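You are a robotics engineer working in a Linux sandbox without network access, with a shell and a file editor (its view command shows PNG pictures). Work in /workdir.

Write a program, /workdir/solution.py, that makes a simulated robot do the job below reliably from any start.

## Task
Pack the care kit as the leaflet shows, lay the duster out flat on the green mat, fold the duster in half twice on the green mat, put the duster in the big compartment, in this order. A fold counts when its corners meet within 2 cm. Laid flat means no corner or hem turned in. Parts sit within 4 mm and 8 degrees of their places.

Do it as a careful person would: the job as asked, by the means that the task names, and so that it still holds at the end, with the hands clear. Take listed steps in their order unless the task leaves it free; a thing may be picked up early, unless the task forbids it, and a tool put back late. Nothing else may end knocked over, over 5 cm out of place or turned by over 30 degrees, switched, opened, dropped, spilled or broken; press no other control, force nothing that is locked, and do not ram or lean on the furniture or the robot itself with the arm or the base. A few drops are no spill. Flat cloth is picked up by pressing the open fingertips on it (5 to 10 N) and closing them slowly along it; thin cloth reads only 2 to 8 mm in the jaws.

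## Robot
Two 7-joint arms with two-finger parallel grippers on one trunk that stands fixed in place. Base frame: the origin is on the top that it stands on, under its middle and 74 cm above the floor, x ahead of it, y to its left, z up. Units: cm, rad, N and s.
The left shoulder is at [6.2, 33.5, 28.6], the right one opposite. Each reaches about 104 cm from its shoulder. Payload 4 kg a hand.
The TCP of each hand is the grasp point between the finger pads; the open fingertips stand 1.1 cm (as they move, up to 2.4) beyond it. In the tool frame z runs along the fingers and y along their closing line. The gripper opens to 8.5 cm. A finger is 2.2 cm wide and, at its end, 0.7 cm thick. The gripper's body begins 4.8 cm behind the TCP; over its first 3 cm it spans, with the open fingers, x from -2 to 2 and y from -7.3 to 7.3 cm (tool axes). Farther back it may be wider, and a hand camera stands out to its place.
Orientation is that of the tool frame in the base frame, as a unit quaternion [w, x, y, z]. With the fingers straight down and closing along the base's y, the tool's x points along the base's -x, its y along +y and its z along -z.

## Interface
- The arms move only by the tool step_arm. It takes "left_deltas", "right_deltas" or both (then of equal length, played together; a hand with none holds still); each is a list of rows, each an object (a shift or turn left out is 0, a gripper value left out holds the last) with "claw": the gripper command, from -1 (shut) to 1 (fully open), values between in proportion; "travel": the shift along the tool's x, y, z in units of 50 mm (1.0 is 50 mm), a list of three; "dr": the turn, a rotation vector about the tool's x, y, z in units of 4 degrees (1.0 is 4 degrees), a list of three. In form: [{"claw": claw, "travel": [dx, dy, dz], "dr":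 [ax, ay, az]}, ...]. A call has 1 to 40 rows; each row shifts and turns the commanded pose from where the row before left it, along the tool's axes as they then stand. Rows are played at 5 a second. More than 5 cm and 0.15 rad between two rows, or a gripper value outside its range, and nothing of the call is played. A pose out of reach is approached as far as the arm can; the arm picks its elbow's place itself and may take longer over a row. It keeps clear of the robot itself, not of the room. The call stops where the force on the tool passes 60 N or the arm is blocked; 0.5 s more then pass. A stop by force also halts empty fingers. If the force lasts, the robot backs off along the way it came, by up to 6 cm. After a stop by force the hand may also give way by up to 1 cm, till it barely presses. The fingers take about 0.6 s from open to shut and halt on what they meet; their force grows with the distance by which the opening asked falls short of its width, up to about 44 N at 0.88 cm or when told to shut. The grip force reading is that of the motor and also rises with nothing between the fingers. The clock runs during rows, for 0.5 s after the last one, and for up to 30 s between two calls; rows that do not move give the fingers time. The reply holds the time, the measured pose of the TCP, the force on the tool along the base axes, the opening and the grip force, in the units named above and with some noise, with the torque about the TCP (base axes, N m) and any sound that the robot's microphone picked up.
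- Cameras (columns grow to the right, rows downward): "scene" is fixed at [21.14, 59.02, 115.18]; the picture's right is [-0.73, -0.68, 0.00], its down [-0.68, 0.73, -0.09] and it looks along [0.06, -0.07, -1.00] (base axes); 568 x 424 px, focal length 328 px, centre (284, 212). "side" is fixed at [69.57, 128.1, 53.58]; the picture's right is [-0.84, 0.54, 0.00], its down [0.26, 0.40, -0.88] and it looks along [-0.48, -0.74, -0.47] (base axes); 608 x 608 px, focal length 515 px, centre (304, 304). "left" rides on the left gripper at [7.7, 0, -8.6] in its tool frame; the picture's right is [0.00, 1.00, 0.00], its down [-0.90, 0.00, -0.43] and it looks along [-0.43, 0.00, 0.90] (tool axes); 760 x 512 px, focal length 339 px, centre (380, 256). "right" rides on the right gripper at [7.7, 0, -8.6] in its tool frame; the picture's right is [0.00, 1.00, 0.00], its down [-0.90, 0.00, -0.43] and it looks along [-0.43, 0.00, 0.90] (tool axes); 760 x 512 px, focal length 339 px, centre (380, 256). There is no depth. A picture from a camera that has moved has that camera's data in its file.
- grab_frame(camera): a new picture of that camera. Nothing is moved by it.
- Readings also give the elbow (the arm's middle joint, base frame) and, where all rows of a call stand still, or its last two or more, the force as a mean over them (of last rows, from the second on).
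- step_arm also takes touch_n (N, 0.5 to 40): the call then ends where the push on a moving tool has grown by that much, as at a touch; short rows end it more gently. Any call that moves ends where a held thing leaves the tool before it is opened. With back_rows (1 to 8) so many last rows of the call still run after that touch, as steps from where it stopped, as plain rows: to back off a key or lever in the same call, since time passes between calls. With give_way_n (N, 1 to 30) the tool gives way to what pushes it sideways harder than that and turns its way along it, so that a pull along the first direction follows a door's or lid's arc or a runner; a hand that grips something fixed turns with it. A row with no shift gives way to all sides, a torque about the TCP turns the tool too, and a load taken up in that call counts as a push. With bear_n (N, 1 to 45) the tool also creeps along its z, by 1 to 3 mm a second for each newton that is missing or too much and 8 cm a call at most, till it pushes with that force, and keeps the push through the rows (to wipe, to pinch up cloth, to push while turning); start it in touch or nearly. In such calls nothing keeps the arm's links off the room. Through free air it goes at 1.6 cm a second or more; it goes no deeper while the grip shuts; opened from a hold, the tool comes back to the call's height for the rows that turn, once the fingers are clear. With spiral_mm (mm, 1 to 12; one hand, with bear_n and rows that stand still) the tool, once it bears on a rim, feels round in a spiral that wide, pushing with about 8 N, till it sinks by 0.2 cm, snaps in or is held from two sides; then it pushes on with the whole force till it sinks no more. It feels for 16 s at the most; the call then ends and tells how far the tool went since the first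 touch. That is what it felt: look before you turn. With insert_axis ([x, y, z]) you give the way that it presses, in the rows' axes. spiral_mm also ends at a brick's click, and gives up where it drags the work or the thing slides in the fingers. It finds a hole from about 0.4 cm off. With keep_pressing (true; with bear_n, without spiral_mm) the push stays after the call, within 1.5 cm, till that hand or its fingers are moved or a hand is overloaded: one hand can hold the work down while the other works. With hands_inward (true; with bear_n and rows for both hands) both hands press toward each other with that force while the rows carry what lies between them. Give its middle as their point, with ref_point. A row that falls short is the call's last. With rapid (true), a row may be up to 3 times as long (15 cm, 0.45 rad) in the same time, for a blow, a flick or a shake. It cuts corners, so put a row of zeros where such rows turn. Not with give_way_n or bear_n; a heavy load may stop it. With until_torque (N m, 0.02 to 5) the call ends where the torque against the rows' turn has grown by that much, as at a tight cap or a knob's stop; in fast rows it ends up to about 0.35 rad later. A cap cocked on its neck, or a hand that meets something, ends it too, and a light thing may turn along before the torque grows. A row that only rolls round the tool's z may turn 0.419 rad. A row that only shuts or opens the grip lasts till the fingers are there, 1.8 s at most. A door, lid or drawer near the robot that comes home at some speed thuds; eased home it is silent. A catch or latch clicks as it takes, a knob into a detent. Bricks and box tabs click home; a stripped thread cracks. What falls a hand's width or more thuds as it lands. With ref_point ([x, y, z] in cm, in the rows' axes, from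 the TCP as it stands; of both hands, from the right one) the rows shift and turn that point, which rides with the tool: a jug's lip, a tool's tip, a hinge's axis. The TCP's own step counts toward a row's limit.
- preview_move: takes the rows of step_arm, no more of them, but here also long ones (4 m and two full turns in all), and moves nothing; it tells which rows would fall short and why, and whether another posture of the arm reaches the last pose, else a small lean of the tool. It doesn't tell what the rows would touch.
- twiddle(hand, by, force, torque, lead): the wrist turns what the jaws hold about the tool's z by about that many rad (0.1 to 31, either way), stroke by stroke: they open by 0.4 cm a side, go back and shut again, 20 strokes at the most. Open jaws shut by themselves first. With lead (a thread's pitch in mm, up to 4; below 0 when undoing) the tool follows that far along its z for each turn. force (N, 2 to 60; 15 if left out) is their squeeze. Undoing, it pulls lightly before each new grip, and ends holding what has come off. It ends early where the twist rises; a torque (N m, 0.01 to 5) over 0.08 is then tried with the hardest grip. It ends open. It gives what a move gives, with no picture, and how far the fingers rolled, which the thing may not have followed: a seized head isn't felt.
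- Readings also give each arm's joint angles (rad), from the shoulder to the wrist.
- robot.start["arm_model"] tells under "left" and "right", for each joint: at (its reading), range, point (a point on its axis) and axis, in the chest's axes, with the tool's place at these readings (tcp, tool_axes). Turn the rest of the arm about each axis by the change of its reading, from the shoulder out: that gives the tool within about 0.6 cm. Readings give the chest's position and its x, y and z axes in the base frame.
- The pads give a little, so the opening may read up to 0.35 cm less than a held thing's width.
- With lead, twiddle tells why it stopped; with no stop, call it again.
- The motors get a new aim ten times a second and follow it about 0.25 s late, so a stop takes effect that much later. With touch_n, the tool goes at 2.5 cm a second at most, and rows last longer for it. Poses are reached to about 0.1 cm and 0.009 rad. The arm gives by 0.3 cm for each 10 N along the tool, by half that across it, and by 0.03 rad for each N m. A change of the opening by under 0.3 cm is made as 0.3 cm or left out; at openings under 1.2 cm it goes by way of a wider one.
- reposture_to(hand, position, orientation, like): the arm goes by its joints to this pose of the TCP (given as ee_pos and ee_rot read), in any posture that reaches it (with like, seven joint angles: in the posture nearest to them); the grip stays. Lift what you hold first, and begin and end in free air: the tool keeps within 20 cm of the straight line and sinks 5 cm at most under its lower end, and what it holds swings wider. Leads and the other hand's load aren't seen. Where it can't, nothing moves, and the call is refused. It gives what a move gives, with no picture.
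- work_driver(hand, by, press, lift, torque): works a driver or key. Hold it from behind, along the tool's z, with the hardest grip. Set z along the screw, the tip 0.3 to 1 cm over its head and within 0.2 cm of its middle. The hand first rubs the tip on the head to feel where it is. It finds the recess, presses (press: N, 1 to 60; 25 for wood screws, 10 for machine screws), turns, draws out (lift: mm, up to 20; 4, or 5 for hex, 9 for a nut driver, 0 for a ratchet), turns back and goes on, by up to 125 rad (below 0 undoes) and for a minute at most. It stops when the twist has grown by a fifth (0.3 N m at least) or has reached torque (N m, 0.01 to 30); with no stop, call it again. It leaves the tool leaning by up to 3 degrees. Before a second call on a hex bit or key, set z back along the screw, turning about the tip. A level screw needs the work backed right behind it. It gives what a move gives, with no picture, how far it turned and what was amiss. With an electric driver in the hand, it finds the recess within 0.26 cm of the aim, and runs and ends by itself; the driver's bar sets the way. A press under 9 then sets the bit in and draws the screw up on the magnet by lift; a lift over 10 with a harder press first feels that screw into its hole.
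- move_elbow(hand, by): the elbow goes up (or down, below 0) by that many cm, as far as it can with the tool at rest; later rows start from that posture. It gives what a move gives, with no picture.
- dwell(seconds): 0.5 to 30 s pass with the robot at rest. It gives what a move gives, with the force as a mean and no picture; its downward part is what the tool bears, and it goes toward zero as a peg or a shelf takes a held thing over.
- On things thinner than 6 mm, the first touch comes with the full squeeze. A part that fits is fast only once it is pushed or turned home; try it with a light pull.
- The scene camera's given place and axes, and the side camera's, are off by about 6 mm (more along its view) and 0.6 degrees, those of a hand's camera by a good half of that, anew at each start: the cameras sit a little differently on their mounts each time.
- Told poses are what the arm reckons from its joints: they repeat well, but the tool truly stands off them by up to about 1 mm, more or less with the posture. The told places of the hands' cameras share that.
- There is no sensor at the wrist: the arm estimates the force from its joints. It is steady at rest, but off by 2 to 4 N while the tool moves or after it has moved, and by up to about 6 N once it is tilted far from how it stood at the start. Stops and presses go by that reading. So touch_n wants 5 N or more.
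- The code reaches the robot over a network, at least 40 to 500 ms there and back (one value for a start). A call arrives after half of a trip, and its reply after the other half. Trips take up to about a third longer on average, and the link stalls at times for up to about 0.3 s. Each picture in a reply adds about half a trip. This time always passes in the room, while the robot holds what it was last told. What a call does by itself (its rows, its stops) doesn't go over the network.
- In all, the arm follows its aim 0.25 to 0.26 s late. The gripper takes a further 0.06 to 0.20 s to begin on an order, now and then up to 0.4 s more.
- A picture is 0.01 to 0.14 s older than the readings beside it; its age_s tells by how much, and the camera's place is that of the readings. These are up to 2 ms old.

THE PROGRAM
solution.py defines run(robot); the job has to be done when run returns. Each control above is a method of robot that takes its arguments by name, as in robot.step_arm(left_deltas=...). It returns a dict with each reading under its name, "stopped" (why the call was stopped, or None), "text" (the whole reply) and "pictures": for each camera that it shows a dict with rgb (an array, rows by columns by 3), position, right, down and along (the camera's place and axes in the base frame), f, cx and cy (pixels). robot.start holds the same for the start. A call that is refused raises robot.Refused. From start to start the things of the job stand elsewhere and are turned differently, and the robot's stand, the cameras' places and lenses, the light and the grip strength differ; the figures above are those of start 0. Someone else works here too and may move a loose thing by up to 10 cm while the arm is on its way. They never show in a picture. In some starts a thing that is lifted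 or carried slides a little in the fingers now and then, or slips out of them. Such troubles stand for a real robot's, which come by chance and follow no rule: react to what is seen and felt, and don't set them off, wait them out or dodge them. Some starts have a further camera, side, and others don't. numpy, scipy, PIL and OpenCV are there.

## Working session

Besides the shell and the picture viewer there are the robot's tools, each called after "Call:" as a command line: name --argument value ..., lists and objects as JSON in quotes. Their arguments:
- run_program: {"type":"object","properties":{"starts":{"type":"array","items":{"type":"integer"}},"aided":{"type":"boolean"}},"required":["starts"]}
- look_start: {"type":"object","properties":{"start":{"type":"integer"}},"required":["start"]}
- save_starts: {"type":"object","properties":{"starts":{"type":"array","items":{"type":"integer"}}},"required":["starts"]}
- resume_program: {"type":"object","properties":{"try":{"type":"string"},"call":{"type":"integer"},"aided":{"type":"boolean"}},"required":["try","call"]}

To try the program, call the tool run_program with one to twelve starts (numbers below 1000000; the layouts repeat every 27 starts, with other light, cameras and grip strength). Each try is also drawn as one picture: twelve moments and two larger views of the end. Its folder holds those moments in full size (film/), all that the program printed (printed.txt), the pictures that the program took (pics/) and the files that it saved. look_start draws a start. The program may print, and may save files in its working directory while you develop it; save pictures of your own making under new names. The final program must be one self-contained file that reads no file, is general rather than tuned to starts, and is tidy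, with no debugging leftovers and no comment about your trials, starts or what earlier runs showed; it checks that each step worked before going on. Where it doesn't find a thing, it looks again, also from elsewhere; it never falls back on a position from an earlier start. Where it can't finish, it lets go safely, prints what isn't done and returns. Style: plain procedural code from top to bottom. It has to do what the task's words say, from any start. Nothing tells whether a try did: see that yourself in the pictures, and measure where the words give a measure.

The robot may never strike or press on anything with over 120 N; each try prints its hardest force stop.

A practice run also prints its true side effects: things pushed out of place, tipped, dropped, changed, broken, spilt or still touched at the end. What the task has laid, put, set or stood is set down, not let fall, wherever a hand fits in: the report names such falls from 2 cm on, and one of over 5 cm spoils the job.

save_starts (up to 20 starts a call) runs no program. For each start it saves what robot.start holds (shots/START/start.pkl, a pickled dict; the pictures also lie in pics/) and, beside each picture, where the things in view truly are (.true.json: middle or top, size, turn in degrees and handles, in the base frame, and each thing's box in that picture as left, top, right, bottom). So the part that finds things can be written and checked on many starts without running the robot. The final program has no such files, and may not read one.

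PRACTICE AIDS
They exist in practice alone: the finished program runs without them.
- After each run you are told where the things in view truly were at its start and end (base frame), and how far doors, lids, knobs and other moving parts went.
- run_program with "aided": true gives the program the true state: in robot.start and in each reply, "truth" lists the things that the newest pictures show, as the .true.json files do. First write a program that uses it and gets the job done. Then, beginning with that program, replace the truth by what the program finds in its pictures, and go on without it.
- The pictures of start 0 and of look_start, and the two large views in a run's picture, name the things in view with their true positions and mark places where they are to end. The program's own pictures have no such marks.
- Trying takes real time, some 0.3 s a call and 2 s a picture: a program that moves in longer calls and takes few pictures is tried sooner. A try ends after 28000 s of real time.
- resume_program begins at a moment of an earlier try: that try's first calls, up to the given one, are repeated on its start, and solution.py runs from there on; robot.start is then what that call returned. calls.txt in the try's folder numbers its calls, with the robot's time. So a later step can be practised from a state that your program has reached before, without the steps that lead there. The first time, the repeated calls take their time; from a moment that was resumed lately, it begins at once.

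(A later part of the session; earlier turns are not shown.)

```bash
cd /workdir && cat src/cloth.py
```

```text
# ---------------------------------------------------------------- seeing the duster
# An outline is a counter-clockwise ring of points, STEP apart. A tip is a convex corner of it.
SIDE, CELL, STEP = 29.8, 0.15, 0.25


def across(v):
    return np.array([-v[1], v[0]])


def park(hand):
    fly(pose((32, -18), 22, -np.pi / 2) if hand == "right" else pose((32, 68), 28, -2.2), hand)


def overview(shift):
    """A picture from high over the table in front of the left arm, with the right arm out of the way."""
    park("right")
    fly(pose(S["shoulder"]["left"][:2] + (26, 2) + shift, 37, -np.pi), gap=8.5)
    raise_elbows()
    return picture()


def largest_patch(mask):
    rings = cv2.findContours(np.uint8(mask), cv2.RETR_EXTERNAL, cv2.CHAIN_APPROX_NONE)[0]
    return max(rings, key=cv2.contourArea, default=np.zeros((1, 1, 2), np.int32))[:, 0, ::-1]


def find_mat():
    """Finds the middle of the green mat and the table's front edge."""
    for shift in ((0, 6), (7, 0), (4, 14)):
        view = overview(shift)
        corner = view["at"][:2] - 45
        green, pale = [from_above(view, mask_of(view, colour), corner, (90, 90), 0.1, CELL) for colour in ("mat", "table")]
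        ring = largest_patch(cv2.morphologyEx(np.uint8(green > 0.5), cv2.MORPH_OPEN, np.ones((9, 9))))
        low, high = ring.min(0), ring.max(0)
        beyond = pale[high[0] + 6:, low[1]:high[1] + 1].mean(1) < 0.5
        if np.all(np.abs((high - low) * CELL - 2 * MAT_HALF) < 2) and beyond.any():
            S["mat"], S["edge"] = corner + CELL * (low + high) / 2, corner[0] + CELL * (high[0] + 6 + beyond.argmax())
            log("MAT", S["mat"], S["edge"], truth("green mat") and truth("green mat")["top"])  # DEV
            return
    raise Unfinished("the green mat was not found")


def outline_in(view, z=0.4):
    """The outline of the duster where it lies on the table, or None."""
    corner = np.array([0, S["mat"][1] - 56])
    size = (S["edge"] + 5, S["case"][1, 3] - CASE_SIZE[1] / 2 - 0.6 - corner[1])
    brown, orange = [from_above(view, mask_of(view, colour), corner, size, z, CELL) > 0.5 for colour in ("brown", "orange")]
    mask = np.where(CELL * np.arange(len(brown))[:, None] < S["edge"] - 0.4, brown, orange)
    ring = corner + CELL * largest_patch(cv2.morphologyEx(np.uint8(mask), cv2.MORPH_OPEN, np.ones((3, 3))))
    if abs(area(ring)) < 40:
        return None
    ring = ndimage.gaussian_filter1d(ring[::int(np.sign(area(ring)))], 1.5, axis=0, mode="wrap")
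    run = np.r_[0, np.cumsum(np.linalg.norm(np.diff(ring, axis=0), axis=1))]
    return np.column_stack([np.interp(np.arange(0, run[-1], STEP), run, c) for c in ring.T])


def area(ring):
    return cv2.contourArea(ring.astype(np.float32), oriented=True)


def tips_on(ring):
    """The outline's tips, each with its index, point, angle, way into the cloth and the ways of its two sides."""
    def arm(sign, near, far):
        ways = np.roll(ring, -sign * far, 0) - np.roll(ring, -sign * near, 0)
        return np.arctan2(ways[:, 1], ways[:, 0])

    sharp = (arm(-1, 0, 10) - arm(1, 0, 10)) % (2 * np.pi)
    ahead, behind = arm(1, 3, 18), arm(-1, 3, 18)
    angle = (behind - ahead + 0.5) % (2 * np.pi) - 0.5
    peaks = np.flatnonzero((sharp == ndimage.minimum_filter1d(sharp, 21, mode="wrap")) & (sharp < 2.5))
    return [dict(k=k, at=ring[k], angle=angle[k], way=heading(ahead[k] + angle[k] / 2), ahead=heading(ahead[k]), behind=heading(behind[k]))
            for k in peaks if ring[k, 0] < S["edge"] + 1]


def bow(ring, a, b):
    """How far the outline strays from the straight line on its way from one tip to another."""
    between = np.roll(ring, -a["k"], 0)[:(b["k"] - a["k"]) % len(ring) + 1]
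    return np.abs((between - a["at"]) @ across(unit(b["at"] - a["at"]))).max()


def look_at_duster():
    view = overview((0, 0))
    return outline_in(view)


def box_of(ring):
    """The corners of the four-sided figure that fits the outline's sides, counter-clockwise from the near right one."""
    corners = cv2.boxPoints(cv2.minAreaRect(ring.astype(np.float32))).astype(float)
    corners = corners[np.argsort(bearing((corners - corners.mean(0)).T))]
    for _ in range(2):
        lines = []
        for a, b in zip(corners, np.roll(corners, -1, 0)):
            along, off = (ring - a) @ (b - a) / np.sum((b - a) ** 2), (ring - a) @ across(unit(b - a))
            side = ring[(np.abs(along - 0.5) < 0.4) & (np.abs(off) < 4)]
            line = cv2.fitLine(np.float32(side if len(side) > 9 else [a, b]), cv2.DIST_HUBER, 0.2, 0.01, 0.01).ravel()
            lines.append(np.r_[across(line[:2]), across(line[:2]) @ line[2:]])
        corners = np.array([np.linalg.lstsq(np.array([p, q])[:, :2], [p[2], q[2]], rcond=None)[0] for p, q in zip(np.roll(lines, 1, 0), lines)])
    return corners


def lies_flat(ring):
    corners = box_of(ring)
    sides = np.linalg.norm(corners - np.roll(corners, 1, 0), axis=1)
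    blunt = distance.cdist(corners, ring).min(1)
    log("flat?", area(ring), sides, blunt)  # DEV
    return area(ring) > 0.95 * SIDE ** 2 and sides.min() > SIDE - 1.5 and blunt.max() < 1.0


# ---------------------------------------------------------------- handling the duster

def surface(point):
    return MAT_Z * np.all(np.abs(point - S["mat"]) < MAT_HALF)


def upright_at(point, z, yaw):
    return pose(point, z + TIP, yaw)


def low_pose(hand, point, z, yaw, beside, slack):
    """The easiest pose with both shut fingertips at the point and the height z, within about the slack of the yaw; its cost first."""
    swing, lean = [a.ravel() for a in np.meshgrid(np.linspace(-1.2, 1.2, 17), np.linspace(-0.75, 0.75, 21))]
    way = heading(yaw + swing).T
    back = TIP * np.sin(lean) - np.clip(lean * 2, -0.5, 0.5)
    poses = np.column_stack([point - way * back[:, None], z + TIP * np.cos(lean) + 1.1 * np.abs(np.sin(lean)), yaw + swing, way * lean[:, None]])
    cost = 3 * strain(hand, poses, beside) + 3 * np.abs(lean) + 0.5 * np.abs(swing) + 4 * np.maximum(0, np.abs(swing) - slack)
    return cost.min(), poses[cost.argmin()]


def plan_pinch(hand, tip, depth, end, turn, beside):
    """The cost and the pose of a pinch so deep in from the tip, if the hand is to turn so far on its way to the end."""
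    point, plans = tip["at"] + depth * tip["way"], []
    for yaw in wrap(bearing(tip["way"]) - np.pi / 2, np.pi) + np.arange(-2, 2) * np.pi:
        cost, p = low_pose(hand, point, surface(point), yaw, beside, 0.15)
        plans.append((cost + 0.7 * low_pose(hand, end, 1, yaw + turn, S["aim"][other(hand)] + [0, 0, 99, 0, 0, 0], 0.4)[0], p))
    return min(plans, key=lambda plan: plan[0])


def held():
    return [hand for hand in HANDS if 0.09 < opening(hand) < 2]


def pinch(poses, ways, gap):
    """With one fingertip pressed on the cloth at the pose, the other comes from outside of the tip and gathers it. Lifts a little."""
    starts = {}
    for hand, p in poses.items():
        closing = heading(p[3] + np.pi / 2)
        starts[hand] = p - np.r_[closing * np.sign(closing @ ways[hand]) * gap / 2, 0, 0, 0, 0]
    for hand in sorted(poses):
        fly(raised(starts[hand], 10), hand, gap=gap)
    raise_elbows()
    move({h: [raised(p, 3), raised(p, 1.5), raised(p, 0.6), raised(p, 0)] for h, p in starts.items()})
    log("set", {h: force(h) for h in poses})  # DEV
    move({h: [S["aim"][h]] * 2 + list(np.linspace(starts[h], p, 7)[1:]) + [p] * 2 for h, p in poses.items()},
         gap=[gap] * 2 + list(np.linspace(gap, 0, 7)[1:].round(2)) + [0] * 2, bear_n=7)
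    log("pinched", {h: (opening(h), force(h)[2], measured(h)[2] - poses[h][2]) for h in poses})  # DEV
    move({h: [raised(p, 2.5)] for h, p in poses.items()}, step=1)
    S["aim"].update({h: measured(h) for h in poses})
    return held()


def let_go(hands, sweeps=None):
    grip(hands, 3)
    if sweeps:
        move({h: [S["aim"][h] + np.r_[sweeps[h], 0, 0, 0, 0]] for h in hands}, step=1.5)
    glide({h: [raised(S["aim"][h], 9)] for h in hands}, step=3)


def trail_ends(hand):
    lane, y = S["edge"] - 16, S["mat"][1]
    return np.array([(lane, y - 32), (lane, y + 4)])[::1 if hand == "left" else -1]


def trail(hand):
    """Lets the duster hang from one hand and draws it down along the table, so that it lies stretched out."""
    let_go([other(hand)])
    park(other(hand))
    start, end = trail_ends(hand)
    now, way = S["aim"][hand], unit(end - start)
    yaw = np.clip(now[3], -4.2, -0.6)
    if glide({hand: [upright_at(now[:2], max(now[2], 22), now[3]), upright_at((start[0], now[1]), 42, yaw), upright_at(start, 42, yaw)]}):
        glide({hand: [upright_at(start + 3 * way, 32, yaw), upright_at(start + 14 * way, 17, yaw), upright_at(end - 5 * way, 2.5, yaw),
                      upright_at(end, 1.2, yaw)]}, step=3)
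    dus("trailed")  # DEV
    let_go([hand])


def lay_ends(span, final):
    """Where the hands end when they have drawn the duster onto the table."""
    right = np.array([14.0, min(S["mat"][1] - 14.5, 27.5)] if final else [16.0, min(S["mat"][1] + 5 - span, 22)])
    return {"right": right, "left": right + (0, span)}


def span_now():
    return tips_of(S["aim"]["left"])[:2] - tips_of(S["aim"]["right"])[:2]


def spread(turns, final):
    """Lets the duster hang taut between the hands and draws it over the table's front edge toward the robot. Tells whether both held on."""
    line, middle = span_now(), np.mean([tips_of(S["aim"][h])[:2] for h in HANDS], axis=0)
    span, turn, yaws = np.linalg.norm(line), wrap(np.pi / 2 - bearing(line)), {h: S["aim"][h][3] for h in HANDS}
    hang, sign = np.array([S["edge"] - 9, S["mat"][1] - 13]), {"left": 1, "right": -1}
    ends = lay_ends(span, final)
    turns = {h: low_pose(h, ends[h], 1, yaws[h] + turns[h], raised(S["aim"][other(h)], 99), 0.4)[1][3] - yaws[h] for h in HANDS}
    if not glide({h: [upright_at(middle + t * (hang - middle) + sign[h] * span / 2 * heading(bearing(line) + t * turn), z, yaws[h] + t * turns[h])
                      for t, z in ((0, 12), (0.25, 22), (0.5, 29), (0.75, 33), (1, 34))] for h in HANDS}):
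        return False
    before = span  # DEV
    move({h: [S["aim"][h] + [0, sign[h] * (42 - span) / 2, 0, 0, 0, 0]] for h in HANDS}, step=0.5, touch_n=6)
    log("stretched", before, span_now(), {h: (force(h), opening(h)) for h in HANDS}, S["reply"]["stopped"], [np.subtract(truth("duster")["own_corners"], tips_of(S["aim"][h])) for h in HANDS][0] if False else "")  # DEV
    dus("hanging")  # DEV
    if len(held()) < 2:
        return False
    span = np.linalg.norm(span_now()) - 1.0
    ends, yaws = lay_ends(span, final and span < 28), {h: S["aim"][h][3] for h in HANDS}
    last = {h: low_pose(h, ends[h], 0.8, yaws[h], raised(S["aim"][other(h)], 99), 0.4)[1] for h in HANDS}
    edge = S["edge"]
    return glide({h: [upright_at((x, ends[h][1]), z, yaws[h]) for x, z in ((edge - 9, 34), (edge + 2, 34), (edge + 1, 22), (edge - 9, 10), (22, 3))]
                  + [last[h]] for h in HANDS}, step=3) and len(held()) == 2


def promise(ring, a, b):
    """How likely it is that the duster opens out between these tips, and whether they look like the ends of a hem."""
    length, way = np.linalg.norm(b["at"] - a["at"]), unit(b["at"] - a["at"])
    pointed = sum(np.interp(tip["angle"], [0.3, 1.0, 1.7, 2.2], [0.5, 1, 1, 0]) for tip in (a, b))
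    sides = max(min(a["ahead"] @ way, -b["behind"] @ way), min(a["behind"] @ way, -b["ahead"] @ way))
    straight = min(bow(ring, a, b), bow(ring, b, a)) < 1.8
    fits = np.interp(length, [18, 24, 28, 31, 33, 42], [-1, 0, 1.5, 1.5, 0.3, 0.3])
    again = all(min(np.linalg.norm(tip["at"] - spot) for spot in S["left at"]) < 6 for tip in (a, b))
    hem = 27.5 < length < 31.5 and (straight or sides > 0.95) and pointed > 1.7
    return pointed + fits + hem * (1 + 0.5 * straight) - 1.5 * again, hem


def choose_pair(ring, tips):
    """The best plan for two hands: their poses, the ways into the cloth, and whether the duster is to end on the mat; or None."""
    pairs = [(promise(ring, a, b), a, b) for a, b in itertools.combinations(tips, 2) if np.linalg.norm(a["at"] - b["at"]) > 22]
    best = (-9, None)
    for (mark, hem), *pair in sorted(pairs, key=lambda pair: -pair[0][0])[:4]:
        for ends in (dict(zip(HANDS, pair)), dict(zip(HANDS, pair[::-1]))):
            line = ends["left"]["at"] - ends["right"]["at"]
            turn, goals = wrap(np.pi / 2 - bearing(line)), lay_ends(np.linalg.norm(line) - 5, hem)
            if abs(turn) < 2:
                poses, cost = {"left": eased("left", upright_at(ends["left"]["at"], 0, -np.pi / 2), S["aim"]["right"])}, 0
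                flips = across(line) @ (ends["left"]["way"] + ends["right"]["way"]) > 0
                turns = {"left": turn - flips * hem * S["extra"], "right": turn + flips * hem * S["extra"]}
                for hand in ("right", "left"):
                    more, poses[hand] = plan_pinch(hand, ends[hand], S["depth"] if hem else 3.8, goals[hand], turns[hand], poses[other(hand)])
                    cost += more
                log("pair", [t["at"] for t in pair], mark, hem, cost)  # DEV
                if mark - 0.15 * cost > best[0] and cost < 14:
                    best = mark - 0.15 * cost, (poses, {hand: ends[hand]["way"] for hand in HANDS}, turns, hem)
                    S["flips"] = flips  # DEV
                    S["chosen"] = ends  # DEV
    return best[1]


def choose_one(ring, tips):
    plans = [(plan_pinch(hand, tip, 4.5, trail_ends(hand)[1], 0, S["aim"][other(hand)] + [0, 0, 99, 0, 0, 0]), hand, tip) for hand in HANDS for tip in tips]
    (_, p), hand, tip = min(plans, key=lambda plan: 0.3 * plan[0][0] + plan[2]["angle"] + (plan[1] == "right") + 0.5 * np.random.rand())
    S["chosen"] = {hand: tip}  # DEV
    return {hand: p}, {hand: tip["way"]}


# ---------------------------------------------------------------- folding

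def corner_tip(corners, k):
    return dict(at=corners[k], way=unit(unit(corners[k - 1] - corners[k]) + unit(corners[(k + 1) % 4] - corners[k])))


def arch(start, end, height):
    """Poses that carry the fingertips over in an arch, from one pose to another."""
    path = []
    for angle in np.linspace(0, np.pi, 9)[1:]:
        share = (1 - np.cos(angle)) / 2
        p = start + share * (end - start)
        p[:3] += tips_of(start) + share * (tips_of(end) - tips_of(start)) - tips_of(p) + [0, 0, height * np.sin(angle)]
        path.append(p)
    return path


def first_fold(corners, depth, extra, sweep, height):
    """Both hands take the far corners over onto the near ones."""
    ends, ways, outward_ways, poses = {}, {}, {}, {"left": upright_at(corners[2], 0, -np.pi / 2)}
    for hand, far, near, turn in (("right", 1, 0, extra), ("left", 2, 3, -extra)):
        tip, goal = corner_tip(corners, far), corner_tip(corners, near)
        end = goal["at"] + depth * goal["way"]
        poses[hand] = plan_pinch(hand, tip, depth, end, turn, poses[other(hand)])[1]
        cost, ends[hand] = low_pose(hand, end, 1.0, poses[hand][3] + turn, raised(S["aim"][other(hand)], 99), 0.4)
        ways[hand], outward_ways[hand] = tip["way"], -sweep * goal["way"]
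        log("fold plan", hand, poses[hand], ends[hand], cost)  # DEV
    if len(pinch(poses, ways, depth + 1.2)) == 2:
        rel("fold 1")  # DEV
        glide({h: arch(S["aim"][h], ends[h], height) for h in HANDS}, step=2.5)
        dus("folded")  # DEV
        let_go(HANDS, outward_ways if sweep else None)
    else:
        move({h: [raised(p, 0.5)] for h, p in poses.items()})
        let_go(HANDS)


def side_tip(corners, k):
    """The middle of the side that follows the corner k, as a tip."""
    a, b = corners[k], corners[(k + 1) % 4]
    return dict(at=(a + b) / 2, way=across(unit(b - a)))


def second_fold(corners, depth, lean, sweep, height):
    """The left hand takes the right end over onto the left one."""
    tip, goal = side_tip(corners, 0), side_tip(corners, 2)
    point = tip["at"] + depth * tip["way"]
    start = low_pose("left", point, MAT_Z, bearing(tip["way"]) - 1.5 * np.pi, S["aim"]["right"], 0)[1]
    end = pose((0, 0), 0, wrap(bearing(goal["way"])) - np.pi / 2, lean * goal["way"])
    end[:3] = np.r_[goal["at"] + depth * goal["way"], 1.4 + np.sin(lean)] - tips_of(end)
    if pinch({"left": start}, {"left": tip["way"]}, depth + 1.2):
        glide({"left": arch(S["aim"]["left"], end, height)}, step=2.5)
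        dus("folded twice")  # DEV
        let_go(["left"], {"left": -sweep * goal["way"]} if sweep else None)
    else:
        let_go(["left"])


def put_away(corners, depth):
    """The left hand takes the folded duster by its open end and draws it into the big compartment."""
    tip, goal = side_tip(corners, 2), carried(S["case"], np.r_[COMPARTMENT, FLOOR_Z])[:2]
    point = tip["at"] + depth * tip["way"]
    start = low_pose("left", point, MAT_Z + 0.4, wrap(bearing(tip["way"])) - np.pi / 2, S["aim"]["right"], 0)[1]
    if pinch({"left": start}, {"left": tip["way"]}, depth + 1.3):
        length = np.linalg.norm(tip["at"] - side_tip(corners, 0)["at"])
        end = goal + (0, length / 2 - depth)
        glide({"left": [upright_at(point + 3 * tip["way"], 9, start[3]), upright_at(point + 5 * tip["way"], 14, start[3])]
               + [upright_at(end - (0, back), z, -np.pi) for back, z in ((16, 14), (10, 10.5), (4, 5), (-0.7, 2.5), (0, 1.9))]}, step=2.5)
        dus("put")  # DEV
    let_go(["left"])
```

```bash
cd /workdir && cat dev/common.py dev/e10.py dev/build.sh
```

```text
import time
T0=time.time(); TR={}
def fmt(a):
    if isinstance(a,dict): return "{"+", ".join(f"{k}: {fmt(v)}" for k,v in a.items())+"}"
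    if isinstance(a,(list,tuple,np.ndarray)): return "["+" ".join(fmt(v) for v in a)+"]"
    if isinstance(a,(float,np.floating)): return f"{a:.2f}"
    return str(a)
def log(*a):
    with open("log.txt","a") as f: f.write(f"[{S.get('calls',0)} t{S['reply'].get('clock',0):.0f} r{time.time()-T0:.0f}] "+" ".join(fmt(x) for x in a)+"\n")
def truth(name):
    return TR.get(name)
def dus(tag=""):
    d=truth("duster")
    if d: log("DUSTER",tag, d["own_corners"], d["lies_open"], "top", d["top_z"])
    return d
class Counted:
    def __init__(s,r): s.r=r; s.start=r.start; s.Refused=r.Refused; TR.update({t['name']:t for t in r.start.get('truth',[])})
    def __getattr__(s,n):
        f=getattr(s.r,n)
        def g(*a,**k):
            S["calls"]=S.get("calls",0)+1
            r=f(*a,**k)
            for t in r.get("truth",[]): TR[t["name"]]=t
            return r
        return g
def snap(cam):
    return S["robot"].grab_frame(camera=cam)["pictures"][cam]
def show(name,ring,tips=(),chosen=None):
    import pickle
    S["nshow"]=S.get("nshow",0)+1
    v=S["last view"]; corner=np.array([0,S["mat"][1]-50]); c=0.2
    im=np.clip(np.nan_to_num(from_above(v,v["img"],corner,(50,72),0.4,c),nan=.3)*190,0,255).astype(np.uint8)[:,:,::-1].copy()
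    f=lambda p:tuple(int(round(x)) for x in ((np.array(p[:2])-corner)/c)[::-1])
    d=truth("duster")
    if ring is not None: cv2.polylines(im,[np.int32([f(p) for p in ring])],True,(255,255,255),1)
    if d:
        for i,p in enumerate(d["own_corners"]): cv2.putText(im,str(i),(f(p)[0]-4,f(p)[1]+4),0,0.4,(255,0,0),2)
    for t in tips: cv2.line(im,f(t["at"]),f(t["at"]-2*t["way"]),(0,0,0),1)
    for h,t in (chosen or {}).items(): cv2.circle(im,f(t["at"]),8,(0,0,255) if h=="right" else (255,255,0),2)
    cv2.putText(im,f"{S['nshow']} {name} {d and d['lies_open']}",(3,245),0,0.45,(255,255,255),1)
    cv2.imwrite(f"v{S['nshow']:02d}.png",im)
    with open("states.pkl","ab") as fh: pickle.dump(dict(n=S["nshow"],name=name,ring=ring,truth=d,chosen=chosen,k=S.get("nkeep"),left_at=S.get("left at"),call=S.get("calls")),fh)
def layout(robot):
    xs=[(1.6,77.1),(-5.5,83.9),(-3.2,95.6),(2.7,84.4),(12.6,87.4),(5.5,88.9),(30.4,88.5),(3.8,83.5),(13.5,88.6),(-13.5,83.5),(39.5,96.8),(9.3,88.3),(-8.9,90.9),(27.9,90.8),(12.9,91.8),(14.9,93.3),(21.3,96.2),(-9.0,88.7),(22.6,87.5),(16.6,86.4),(26.5,93.3),(6.6,95.7),(2.7,75.5),(14.5,95.4),(10.0,87.7),(40.3,96.0),(21.8,96.0)]
    return int(np.argmin(np.linalg.norm(np.array(xs)-truth("cleaner bottle")["centre"][:2],axis=1)))
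def remarks():
    return " | ".join(t for t in S["reply"]["text"].split("\n") if t.split(":")[0] not in S["robot"].start and "joints allow" not in t)[:400]
def off_truth(name,place):
    t=truth(name)
    if t is None or place is None: return None
    return middle_of(name,place)-t["centre"], round(wrap(np.degrees(bearing(place[:,0]))-t["yaw"],90),1) if PARTS[name]["ways"] else "", "tilt %d/%s"%(np.degrees(np.arccos(min(1,place[2,2]))),t.get("tilt"))
def keep(shot,hand):
    import pickle,inspect
    S["nkeep"]=S.get("nkeep",0)+1
    d={k:v for k,v in shot.items() if k!="rgb"}
    d.update(png=cv2.imencode(".png",shot["rgb"])[1],hand=hand,tool=tool_place(measured(hand)),gap=opening(hand),truth=dict(TR),mount=dict(S["mount"]),white=dict(S["white"]),case=S.get("case"),parts=dict(S.get("parts",{})),by=[f.function for f in inspect.stack()[2:5]],inside=S.get("inside"),mat=S.get("mat"),edge=S.get("edge"))
    pickle.dump(d,open(f"k{S['nkeep']:03d}.pkl","wb"))
def trace(x):
    import pickle
    with open("trace.pkl","ab") as f: pickle.dump((S.get("calls"),x),f)
def corners(): return np.array(truth("duster")["own_corners"])
def rel(tag):
    c=corners(); log("HOLD",tag,{h:(opening(h),np.sort(np.linalg.norm(c-tips_of(measured(h)),axis=1))[:2]) for h in HANDS})
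def flatten(rounds,V):
    S["left at"]=[np.zeros(2)]; S["extra"]=V//2%2*np.pi/2; S["depth"]=(3.5,2.6)[V//4%2]; log("VARIANT sweep",V%2,"extra",S["extra"],"depth",S["depth"])
    for k in range(rounds):
        ring=look_at_duster(); dus("seen")
        if ring is None: show("none",None); return None
        tips=tips_on(ring)
        if lies_flat(ring) and np.linalg.norm(ring.mean(0)-(26,min(S["mat"][1],42)))<4.5: show("FLAT",ring,tips); return ring
        plan=choose_pair(ring,tips)
        if plan:
            show(("hem" if plan[3] else "pair")+" flip"*int(S["flips"]),ring,tips,S["chosen"])
            got=pinch(plan[0],plan[1],S["depth"]+1.2 if plan[3] else 5.0); rel("two")
            if len(got)==2:
                ok=spread(*plan[2:])
                if ok:
                    dus("laid"); S["left at"]=[tips_of(S["aim"][h])[:2] for h in HANDS]
                    let_go(HANDS,{"right":np.array([-2,-2.]),"left":np.array([-2,2.])} if V%2 else None); continue
                if S["aim"]["left"][2]>8 and held(): trail(held()[0]); continue
            elif got:
                move({got[0]:[plan[0][got[0]]+[0,0,.5,0,0,0]]})
            let_go(HANDS)
        else:
            poses,ways=choose_one(ring,tips); show("one",ring,tips,S["chosen"])
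            if "right" in poses: park("left")
            got=pinch(poses,ways,6.0); rel("one")
            trail(got[0]) if got else let_go(list(poses))
        S["left at"]=[np.zeros(2)]
def gaps(tag,*v):
    c=corners(); D=distance.squareform(distance.pdist(c[:,:2]))+99*np.eye(4)
    log("RESULT",tag,v,"nearest",D.min(1),"max",distance.pdist(c[:,:2]).max(),c,"top",truth("duster")["top_z"],truth("duster")["lies_open"])
    return D.min(1).max()
def run(robot):
    begin(Counted(robot)); V=layout(robot)
    park("right"); find_case(); find_mat()
    ring=flatten(9,V)
    if ring is not None:
        first_fold(box_of(ring),S["depth"],S["extra"],3*(V%2),11)
        ring=look_at_duster(); show("fold1",ring)
        if gaps("fold1",V)<6:
            second_fold(box_of(ring),3.3,0.6*(V//2%2),3*(V%2),10)
            ring=look_at_duster(); show("fold2",ring); gaps("fold2",V)
            if area(ring)<330:
                put_away(box_of(ring),3.8); fly(pose(S["case"][:2,3]+(3,0),22,-np.pi)); picture(); gaps("put",V)
    log("END")
#!/bin/bash
# usage: build.sh experiment.py
cd /workdir; cat src/head.py src/motion.py src/see.py src/kit.py src/pack.py src/cloth.py dev/common.py "$@" > solution.py; python3 -c "import solution"
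```

```bash
cd /workdir && cat src/see.py src/pack.py
```

```text
# ---------------------------------------------------------------- pictures
# A colour is a range of hue in degrees, one of saturation and one of brightness, with the bare table as white.
COLOURS = {"blue": (200, 245, 0.38, 1, 0.08, 9), "purple": (252, 310, 0.28, 1, 0.1, 9), "red": (-20, 12, 0.5, 1, 0.15, 9),
           "green": (98, 130, 0.33, 1, 0.2, 9), "lemon": (41, 98, 0.4, 1, 0.1, 9), "black": (170, 460, 0, 0.45, 0, 0.33),
           "bore": (0, 360, 0, 0.4, 0, 0.6), "steel": (170, 460, 0, 0.33, 0, 0.72), "mat": (115, 170, 0.25, 1, 0.08, 0.75),
           "table": (0, 360, 0, 0.25, 0.45, 9), "brown": (12, 52, 0.33, 1, 0.12, 9), "orange": (18, 48, 0.65, 1, 0.3, 9)}


def picture(hand="left"):
    shot = S["robot"].grab_frame(camera=hand)["pictures"][hand]
    keep(shot, hand)  # DEV
    S["last view"] = prepared(shot, hand, tool_place(measured(hand)), opening(hand))  # DEV
    return prepared(shot, hand, tool_place(measured(hand)), opening(hand))


def prepared(shot, camera, tool, gap):
    """A view: the picture with the bare table as white and the fingers blanked out, and its camera's place and axes."""
    rgb = shot["rgb"].astype(np.float32)
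    if camera not in S["white"]:
        px = rgb[::4, ::4].reshape(-1, 3) + 1
        pale = px[(px[:, 2] > 0.6 * px[:, 0]) & (px[:, 1] < 1.1 * px[:, 0]) & (px[:, 2] < 1.05 * px[:, 0])]
        S["white"][camera] = np.median(pale[pale.sum(1) > 0.7 * np.percentile(pale.sum(1), 95)], axis=0)
    img = rgb / S["white"][camera]
    told = np.array(shot["position"], float), np.column_stack([shot["right"], shot["down"], shot["along"]])
    view = dict(img=img, hsv=cv2.cvtColor(cv2.GaussianBlur(img, (0, 0), 0.7), cv2.COLOR_RGB2HSV), masks={}, told=told,
                f=shot["f"], centre=np.array([shot["cx"], shot["cy"]]) - 0.5)
    view = mounted(view, S["mount"].get(camera, np.zeros(6)))
    half, tip = gap / 2, fingertips(gap)
    finger = [(1.2, half, tip - 0.1), (1.2, half + 0.9, tip - 0.1), (1.2, half + 1.9, tip - 1.6), (1.2, half + 1.9, tip - 4), (1.2, half, tip - 4.3)]
    knuckle = [(1.5, half + 0.2, tip - 4.1), (1.5, half + 3.3, tip - 4.7), (1.5, half / 2 + 5.5, -5.6), (1.5, half / 2 + 0.3, -6)]
    for spots, side in itertools.product((finger, knuckle), (-1, 1)):
        uv = project(view, carried(tool, [(x * face, y * side, z) for x, y, z in spots for face in (-1, 1)]))
        cv2.fillConvexPoly(img, cv2.convexHull(np.int32(uv)), (np.nan,) * 3)
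    return view


def mounted(view, error):
    """The view with its camera shifted and turned on its mount by the six numbers of error."""
    at, R = view["told"]
    return dict(view, at=at + R @ error[:3], R=R @ rot(error[3:]))


def mask_of(view, colour):
    if colour not in view["masks"]:
        low, high, pale, rich, dark, bright = COLOURS[colour]
        hue, saturation, value = np.moveaxis(view["hsv"], -1, 0)
        inside = ((hue - low) % 360 <= high - low) & (saturation >= pale) & (saturation <= rich) & (value >= dark) & (value < bright)
        view["masks"][colour] = inside + 0 * view["img"][..., 0]
    return view["masks"][colour]


def project(view, points):
    d = (np.asarray(points, float) - view["at"]) @ view["R"]
    return view["centre"] + view["f"] * d[..., :2] / np.maximum(d[..., 2:], 1e-3)


def on_plane(view, uv, z):
    d = (np.asarray(uv, float) - view["centre"]) / view["f"]
    ray = np.concatenate([d, np.ones_like(d[..., :1])], -1) @ view["R"].T
    return view["at"] + ray * ((z - view["at"][2]) / ray[..., 2:])


def sample(img, uv):
    """Bilinear values at the pixel places; nan outside of the picture."""
    uv = np.asarray(uv, np.float32)
    flat = uv.reshape(-1, uv.shape[-2], 2)
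    out = cv2.remap(img, flat[..., 0], flat[..., 1], cv2.INTER_LINEAR, borderValue=(np.nan,) * 3)
    return out.reshape(uv.shape[:-1] + img.shape[2:])


def from_above(view, img, corner, size, z, cell):
    """An image of the view as a map of the plane at height z: rows run along x, columns along y."""
    x, y = np.meshgrid(*[corner[k] + cell * np.arange(int(size[k] / cell)) for k in (0, 1)], indexing="ij")
    return sample(img, project(view, np.dstack([x, y, np.full_like(x, z)])))


def edges_near(view, uv, normal, reach, colour=None):
    """The best edge within reach along each outward normal: where the colour ends or, with none, where a pocket's rim is."""
    steps = np.arange(-reach - 2, reach + 2.1, 0.5)
    line = uv[:, None] + steps[:, None] * normal[:, None]
    img = sample(view["img"], line)
    rise = img[:, 6:-2] - img[:, 2:-6]
    if colour is None:
        strength = rise[..., 0] - 2 * np.maximum(0, img[:, 8:, 2] - 0.75 * img[:, 8:, 0])
    elif colour == "bore":
        strength = rise[..., 2] * (img[:, :-8, 2] < 0.6)
    else:
        mask = sample(mask_of(view, colour), line)
        strength = np.linalg.norm(rise, axis=2) * mask[:, :-8] * (1 - mask[:, 8:])
    strength = np.nan_to_num(strength)
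    k = 1 + np.argmax(strength[:, 1:-1], axis=1)
    before, peak, after = [strength[np.arange(len(uv)), k + d] for d in (-1, 0, 1)]
    shift = steps[k + 4] + 0.25 * np.clip((after - before) / np.maximum(2 * peak - before - after, 1e-6), -1, 1)
    return uv + shift[:, None] * normal, peak > 0.08


def edge_fit(outlines, pixels, start, spread, reaches):
    """Varies the numbers, about as far as their spread allows, until a model's outlines lie on the pictures' edges.

    outlines(numbers) lists (view, model points, their outward normals in the picture, colour), and
    pixels(numbers, view, points) projects such points. Returns the numbers and the share of the outlines that was matched.
    """
    numbers = start = np.array(start, float)
    for reach in reaches:
        found, total = [], 0
        for view, points, normal, colour in outlines(numbers):
            uv = pixels(numbers, view, points)
            edge, good = edges_near(view, uv, normal, reach, colour)
            found.append((view, points[good], normal[good], edge[good]))
            total += np.sum(np.isfinite(sample(view["img"], uv)[:, 0]))

        def misfit(scaled):
            return np.concatenate([np.sum((pixels(start + scaled * spread, v, p) - e) * n, axis=1) for v, p, n, e in found] + [scaled])

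        fit = optimize.least_squares(misfit, (numbers - start) / spread, loss="soft_l1", f_scale=0.5, max_nfev=8)
        numbers = start + fit.x * spread
    return numbers, np.sum(np.abs(fit.fun[:-len(start)]) < 1.2) / max(total, 20)


# ---------------------------------------------------------------- packing
CLEAR_Z, MAT_Z, MAT_HALF = 10.5, 0.2, 17.9


def fly(goal, hand="left", **options):
    """Takes the hand to the pose over everything on the table."""
    now = S["aim"][hand]
    return glide({hand: [raised(now, max(0, CLEAR_Z + 2.5 - now[2])), goal]}, step=4.9, **options)


def view_from(xy, z, yaw):
    fly(pose(xy, z, yaw))
    return picture()


def find_case():
    """Finds the case and, from its pockets seen from three sides, the error of the left camera's mount."""
    for shift, yaw in (((10, 31), 0), ((28, 38), -np.pi / 2), ((5, 52), -np.pi / 2), ((30, 15), -np.pi)):
        views = [view_from(S["shoulder"]["left"][:2] + shift, 28, yaw)]
        case = search_case(views[0])
        if case is not None:
            middle = case[:2, 3]
            views += [view_from(middle + (-8, 15), 25, -np.pi / 2), view_from(middle + (6, 10), 21, -np.pi)]
            case, error, share = fit_case(views, case, calibrate=True)
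            log("CASE", case[:2, 3], bearing(case[:, 0]) * 57.3, error[:3], error[3:] * 57.3, share, S["match"])  # DEV
            if share > 0.5:
                S["mount"]["left"], S["case"] = error, case
                return [mounted(view, error) for view in views]
    raise Unfinished("the case was not found")


def case_in(views):
    """Corrects the case's place by the views. Tells whether it is still about where it was."""
    case, _, share = fit_case(views, S["case"])
    log("case", share, (case - S["case"])[:2, 3])  # DEV
    if share > 0.2:
        S["case"] = case
    return share > 0.2


def note_parts(views, fallen=None):
    """Notes where the unpacked parts are. The slide comes last, as the dark ends of the others look like its bore."""
    for name in sorted(PARTS, key=lambda name: name == "steel slide"):
        place = None if name in S["packed"] else search_part(name, views, name == fallen)
        if place is not None:
            S["parts"][name] = place
            log("found", name, S["share"], off_truth(name, place))  # DEV


def look_for(name, spots):
    """Looks at these spots, then all around the case, each time from three sides, until the part is seen."""
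    S["parts"].pop(name, None)
    for spot in spots + [S["case"][:2, 3] + shift for shift in ((-5, 18), (0, 0), (14, 16), (-18, 12), (2, -22))]:
        views = [view_from(spot - 7 * heading(yaw), 23, yaw) for yaw in (-0.8, -2.3, -3.7)]
        note_parts(views, name)
        if name in S["parts"]:
            return
    raise Unfinished(f"the {name} was not found")


def obstacles(but):
    """Points on the case's walls and on the other parts."""
    walls = np.vstack([border((0, 0), CASE_SIZE - 0.4, RIM_Z, 160), np.linspace((DIVIDER_X, -10, RIM_Z), (DIVIDER_X, 10, RIM_Z), 30)])
    points = [carried(S["case"], walls)]
    for name, place in S["parts"].items():
        if name != but:
            points += [carried(place, border(middle, size, z)) for _, middle, size, *heights in PARTS[name]["solids"] for z in heights]
    return np.vstack(points)


def ground_at(point):
    """The height of what lies under the point: the tray, the big compartment's floor or the table."""
    x, y, _ = carried(np.linalg.inv(S["case"]), point)
    return 0 if np.any(np.abs([x, y]) > CASE_SIZE / 2) else TRAY_Z if x < DIVIDER_X else FLOOR_Z


def room_for(p, gap, points):
    """The least distance between the points and the gripper that comes down to this pose."""
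    x, y, z = np.abs(carried(np.linalg.inv(tool_place(p)), points) - [0, 0, 50]).T
    height = z - 50 + fingertips(gap)
    across = x - np.interp(height, [3, 4, 9, 10], [1.1, 2, 2, 4.3])
    along = y - np.interp(height, [0, 3, 5.5, 8], [gap / 2 + 0.8, gap / 2 + 1.5, gap / 2 + 3.6, gap / 8 + 6.2])
    return np.max([across, along, -height], axis=0).min()


def tips_at(point, yaw, lean, gap):
    """The pose with the middle of the fingertips at the point, leaned so that both tips are equally high."""
    p = pose(point, point[2], yaw, lean * heading(yaw))
    p[:3] -= fingertips(gap) * axes(p)[:, 2]
    return p


def yaw_on(place, hold):
    """The hand's yaw for the hold on a part at this place."""
    return bearing(place[:2, :2] @ heading(hold[1] + np.pi / 2)) - np.pi / 2


def plan_grasp(name, place, goal, holds, ways):
    """The best of the holds on the part, the pose for taking it and the hand's yaw at the goal."""
    points, best = obstacles(name), (np.inf,)
    for rank, hold in enumerate(holds):
        own, width = yaw_on(place, hold), hold[2]
        tips = carried(place, hold[0])
        tips[2] = max(tips[2] - 0.6 * (not upright(place)), ground_at(tips) + 0.3)
        for lean, yaw in itertools.product((0, 0.08, -0.08, 0.16, -0.16, 0.3, -0.3), own + np.arange(-3, 2) * np.pi if ways else np.arange(-5.5, 1.2, 0.1)):
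            if 8 * abs(lean) > best[0]:
                break
            turns = yaw_on(goal, hold) - own + np.arange(-4, 5) * 2 * np.pi / ways if ways else np.array([-np.pi / 2 - yaw])
            grasp = tips_at(tips, yaw, lean, width)
            ends = [tips_at(carried(goal, hold[0]), yaw + turn, lean, width) for turn in turns]
            hard = strain("left", np.array(ends + [grasp, raised(grasp, 9)]), S["aim"]["right"])
            k = np.argmin(hard[:-2] + 0.1 * np.abs(turns))
            toward_leaflet = max(0, S["case"][0, 3] - tips[0] - 14) / 10 * (1 + np.cos(yaw - 0.6))
            cost = (hard[k] + hard[-2] + 0.3 * hard[-1] + 8 * abs(lean) + 0.1 * abs(turns[k]) + toward_leaflet + 0.5 * rank
                    + 5 * max(0, 1.0 - room_for(grasp, width + 1.2, points)))
            if cost < best[0]:
                best = cost, hold, grasp, ends[k][3]
    log("grasp", name, best, room_for(best[2], best[1][2] + 1.2, points))  # DEV
    return best[1:]


def seize(name, hold):
    """Shuts the fingers on the part. Returns its place in the tool's frame, or None if they hold nothing of its width."""
    grip(["left"], hold[2] - 0.8)
    log("gripped", name, opening("left"), S["reply"]["left_gripper_force"], force("left"))  # DEV
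    inside = np.linalg.inv(tool_place(measured("left"))) @ S["parts"][name]
    inside[1, 3] -= carried(inside, hold[0])[1]
    return inside if abs(opening("left") - hold[2] + 0.05) < 0.4 else None


def take(name, goal, holds, ways):
    """Grips the part after a close look. Returns the hold, its place in the tool's frame and the yaw for the goal, or None."""
    hold, grasp, _ = plan_grasp(name, S["parts"][name], goal, holds, ways)
    fly(raised(grasp, CLEAR_Z + 2.3 - grasp[2]), gap=8.5)
    view = picture()
    place = fit_part(name, S["parts"][name], [view], [0.5, 0.5, 0, 0, 0, 0.1 * bool(ways)])[0]
    log("close look", name, likeness(name, place, [view]), off_truth(name, place))  # DEV
    if likeness(name, place, [view]) < 0.3:
        return None
    S["parts"][name] = place
    hold, grasp, yaw = plan_grasp(name, place, goal, holds, ways)
    if not (move({"left": [raised(grasp, CLEAR_Z + 2.3 - grasp[2])]}, gap=hold[2] + 1.2) and move({"left": [grasp]}, touch_n=9)):
        return None
    inside = seize(name, hold)
    return None if inside is None else (hold, inside, yaw)


def pose_for(place, inside, yaw):
    """The hand's pose, at about this yaw, that has the held part at the place."""
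    tool = place @ np.linalg.inv(inside)
    return pose_of(tool[:3, 3], tool[:3, :3], yaw)


def carry(name, inside, goal):
    """Carries the held part, no higher than needed, to over the goal pose. Tells whether it got there."""
    now, points = S["aim"]["left"], obstacles(name)
    near = distance.cdist(points[:, :2], np.linspace(now[:2], goal[:2], 30)).min(1)
    height = max(RIM_Z, np.max(points[:, 2] - np.interp(near, [5, 9, 10, 11], [0, 4, 4, 10]))) + 1.0
    return glide({"left": [raised(p, max(0, height - lowest(name, tool_place(p) @ inside))) for p in (now, goal)]}, step=3)


def holding(hold):
    return "left the tool" not in (S["reply"]["stopped"] or "") and abs(opening("left") - hold[2]) < 0.5


def set_on_mat(name, inside, goal):
    """Lowers the held part at the goal pose until it touches the mat."""
    goal = raised(goal, MAT_Z - lowest(name, tool_place(goal) @ inside))
    if carry(name, inside, goal):
        move({"left": [raised(goal, 1.2)]}, touch_n=9)
        move({"left": [raised(goal, -0.3)]}, step=0.3, touch_n=6)


def release():
    """Opens the fingers a little, draws them off along themselves and lifts the hand."""
    grip(["left"], min(8.5, opening("left") + 0.9))
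    back = S["aim"]["left"].copy()
    back[:3] -= 4 * axes(back)[:, 2]
    move({"left": [back, raised(back, max(0, CLEAR_Z + 2.5 - back[2]))]})
    grip(["left"], 8.5)


def in_hand(name, inside, view):
    """The held part's place in the tool's frame as the view shows it, also when it has slid; None if it is not seen there."""
    tool, turn = tool_place(measured("left")), 0.03 * bool(PARTS[name]["ways"])
    S["inside"] = inside  # DEV
    held, match = fit_part(name, tool @ inside, [view], [0.1, 0.1, 0, 0, 0, turn])
    slid, better = fit_part(name, tool @ inside, [view], [0.3, 0.3, 0.3, 0.1, 0.1, turn], 18)
    log("hover", name, match, better, off_truth(name, tool @ inside), off_truth(name, held), off_truth(name, slid))  # DEV
    return None if max(match, better) < 0.25 else np.linalg.inv(tool) @ (slid if better > match + 0.2 else held)


def way_in(name, hold, inside, yaw):
    """The hand's poses from over the pocket down into it. The winder goes in with its knob first."""
    part, pocket = PARTS[name], pocket_place(name)
    own = bearing((axes(pose((0, 0), 0, yaw)) @ inside[:3, :3])[:, 0])
    seat = flat_place(pocket[:2, 3], FLOOR_Z, own + (wrap(bearing(pocket[:, 0]) - own, 2 * np.pi / part["ways"]) if part["ways"] else 0))
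    way = [pose_for(seat @ place_of([shift, 0, z, 0, tilt, 0]), inside, yaw) for shift, z, tilt in part.get("entry", [(0, 1.7, 0)]) + [(0, -0.05, 0)]]
    return [raised(p, max(0, hold[3] - carried(tool_place(p), [(x, 0, fingertips(hold[2])) for x in (-1.1, 1.1)])[:, 2].min())) for p in way]


def insert(name, hold, inside, yaw):
    """Takes the held part to its pocket and lowers it in. Tells whether it sank; if it will not, it is set on the mat."""
    for _ in range(3):
        hover = raised(way_in(name, hold, inside, yaw)[-1], 2.3)
        if np.linalg.norm((hover - S["aim"]["left"])[:2]) > 1:
            carry(name, inside, hover)
        if holding(hold):
            move({"left": [hover]}, touch_n=9)
        if not holding(hold):
            return False
        view = picture()
        seen = in_hand(name, inside, view)
        if seen is None:
            break
        inside = seen
        if not case_in([view]):
            find_case()
            continue
        way = way_in(name, hold, inside, yaw)
        move({"left": way[:1]})
        move({"left": way[1:]}, step=0.3, touch_n=6)
        log("down", name, measured("left")[:3] - way[-1][:3], force("left"))  # DEV
        if way[-1][2] + 0.4 < measured("left")[2] < way[0][2] and holding(hold):
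            S["reply"] = S["robot"].step_arm(left_deltas=[{}] * 3, bear_n=8, spiral_mm=4, insert_axis=(-axes(S["aim"]["left"])[2]).tolist())
            S["aim"]["left"] = measured("left")
            log("spiral", name, measured("left")[:3] - way[-1][:3], force("left"))  # DEV
        if measured("left")[2] < way[-1][2] + 0.4 or not holding(hold):
            return holding(hold)
    set_on_mat(name, inside, pose(work_spot(), 0, yaw, hover[4:]))
    return False


def work_spot():
    return S["mat"] + (8, 5)


def stand_up(name):
    """One step with a part that has fallen over: it is laid on the free mat or, once there, turned a quarter toward upright."""
    part, place = PARTS[name], S["parts"][name]
    point, angle, width, least = min(part["holds"][::-1], key=lambda hold: round(abs(place[2, :2] @ heading(hold[1] + np.pi / 2))))
    angle += np.pi * (place[:2, 2] @ heading(yaw_on(place, (point, angle))) < 0)
    hold = (point[0], point[1], 0.4 * part["height"]), angle, width, least
    tips, yaw, quarters = carried(place, hold[0]), wrap(yaw_on(place, hold)), 1 + (place[2, 2] < -0.7)

    def on_mat(quarters):
        tipped = flat_place(work_spot(), 2, -np.pi / 2) @ place_of([0, 0, 0, 0, quarters * np.pi / 2, 0])
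        return tipped @ flat_place((0, 0), 0, -angle) @ flat_place(np.negative(point), -hold[0][2], 0)

    if np.linalg.norm(tips[:2] - work_spot()) > 6 or abs(yaw + np.pi / 2) > 0.6:
        held = take(name, on_mat(quarters), [hold], 1)
        if held:
            set_on_mat(name, held[1], pose_for(on_mat(quarters), *held[1:]))
        return
    grasp = tips_at(np.r_[tips[:2], max(tips[2], MAT_Z + 1.1)], yaw, -1.05, width)
    fly(raised(grasp, CLEAR_Z), gap=width + 1.6)
    raise_elbows()
    inside = seize(name, hold) if move({"left": [grasp]}, touch_n=9) else None
    if inside is not None:
        set_on_mat(name, inside, pose_for(on_mat(quarters - 1), inside, yaw))


def sits(name):
    """Looks at the part's pocket from two sides and tells whether the part sits in it."""
    part, spot, yaw = PARTS[name], pocket_place(name)[:2, 3], S["aim"]["left"][3]
    views = [view_from(spot + shift, CLEAR_Z + 2.5, yaw) for shift in ((0, 0), (12, 0) - 4 * heading(yaw))]
    case_in(views)
    pocket = pocket_place(name)
    place = fit_part(name, pocket, views, [0.1, 0.1, 0.2, 0.05, 0.05, 0.03 * bool(part["ways"])])[0]
    off = np.linalg.norm(middle_of(name, place) - middle_of(name, pocket))
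    log("sits", name, likeness(name, place, views), off, np.degrees(np.arccos(min(1, place[2, 2]))), off_truth(name, pocket))  # DEV
    return likeness(name, place, views) > 0.4 and off < 0.35 and place[2, 2] > np.cos(np.radians(7))


def pack(name):
    part, spots = PARTS[name], []
    for attempt in range(9):
        if attempt or name not in S["parts"]:
            look_for(name, spots)
        place = S["parts"][name]
        if np.linalg.norm((place - pocket_place(name))[:3, 3]) < 0.6 and sits(name):
            return
        raise_elbows()
        held = take(name, pocket_place(name), part["holds"], part["ways"]) if upright(place) else stand_up(name)
        sank = held and insert(name, *held)
        spots = [S["aim"]["left"][:2]]
        release()
        if sank and sits(name):
            return
    raise Unfinished(f"the {name} is not in its pocket")


def pack_kit():
    S.update(parts={}, packed=[])
    note_parts(find_case())
    for name in PARTS:
        pack(name)
        S["parts"][name] = pocket_place(name)
        S["packed"].append(name)
```

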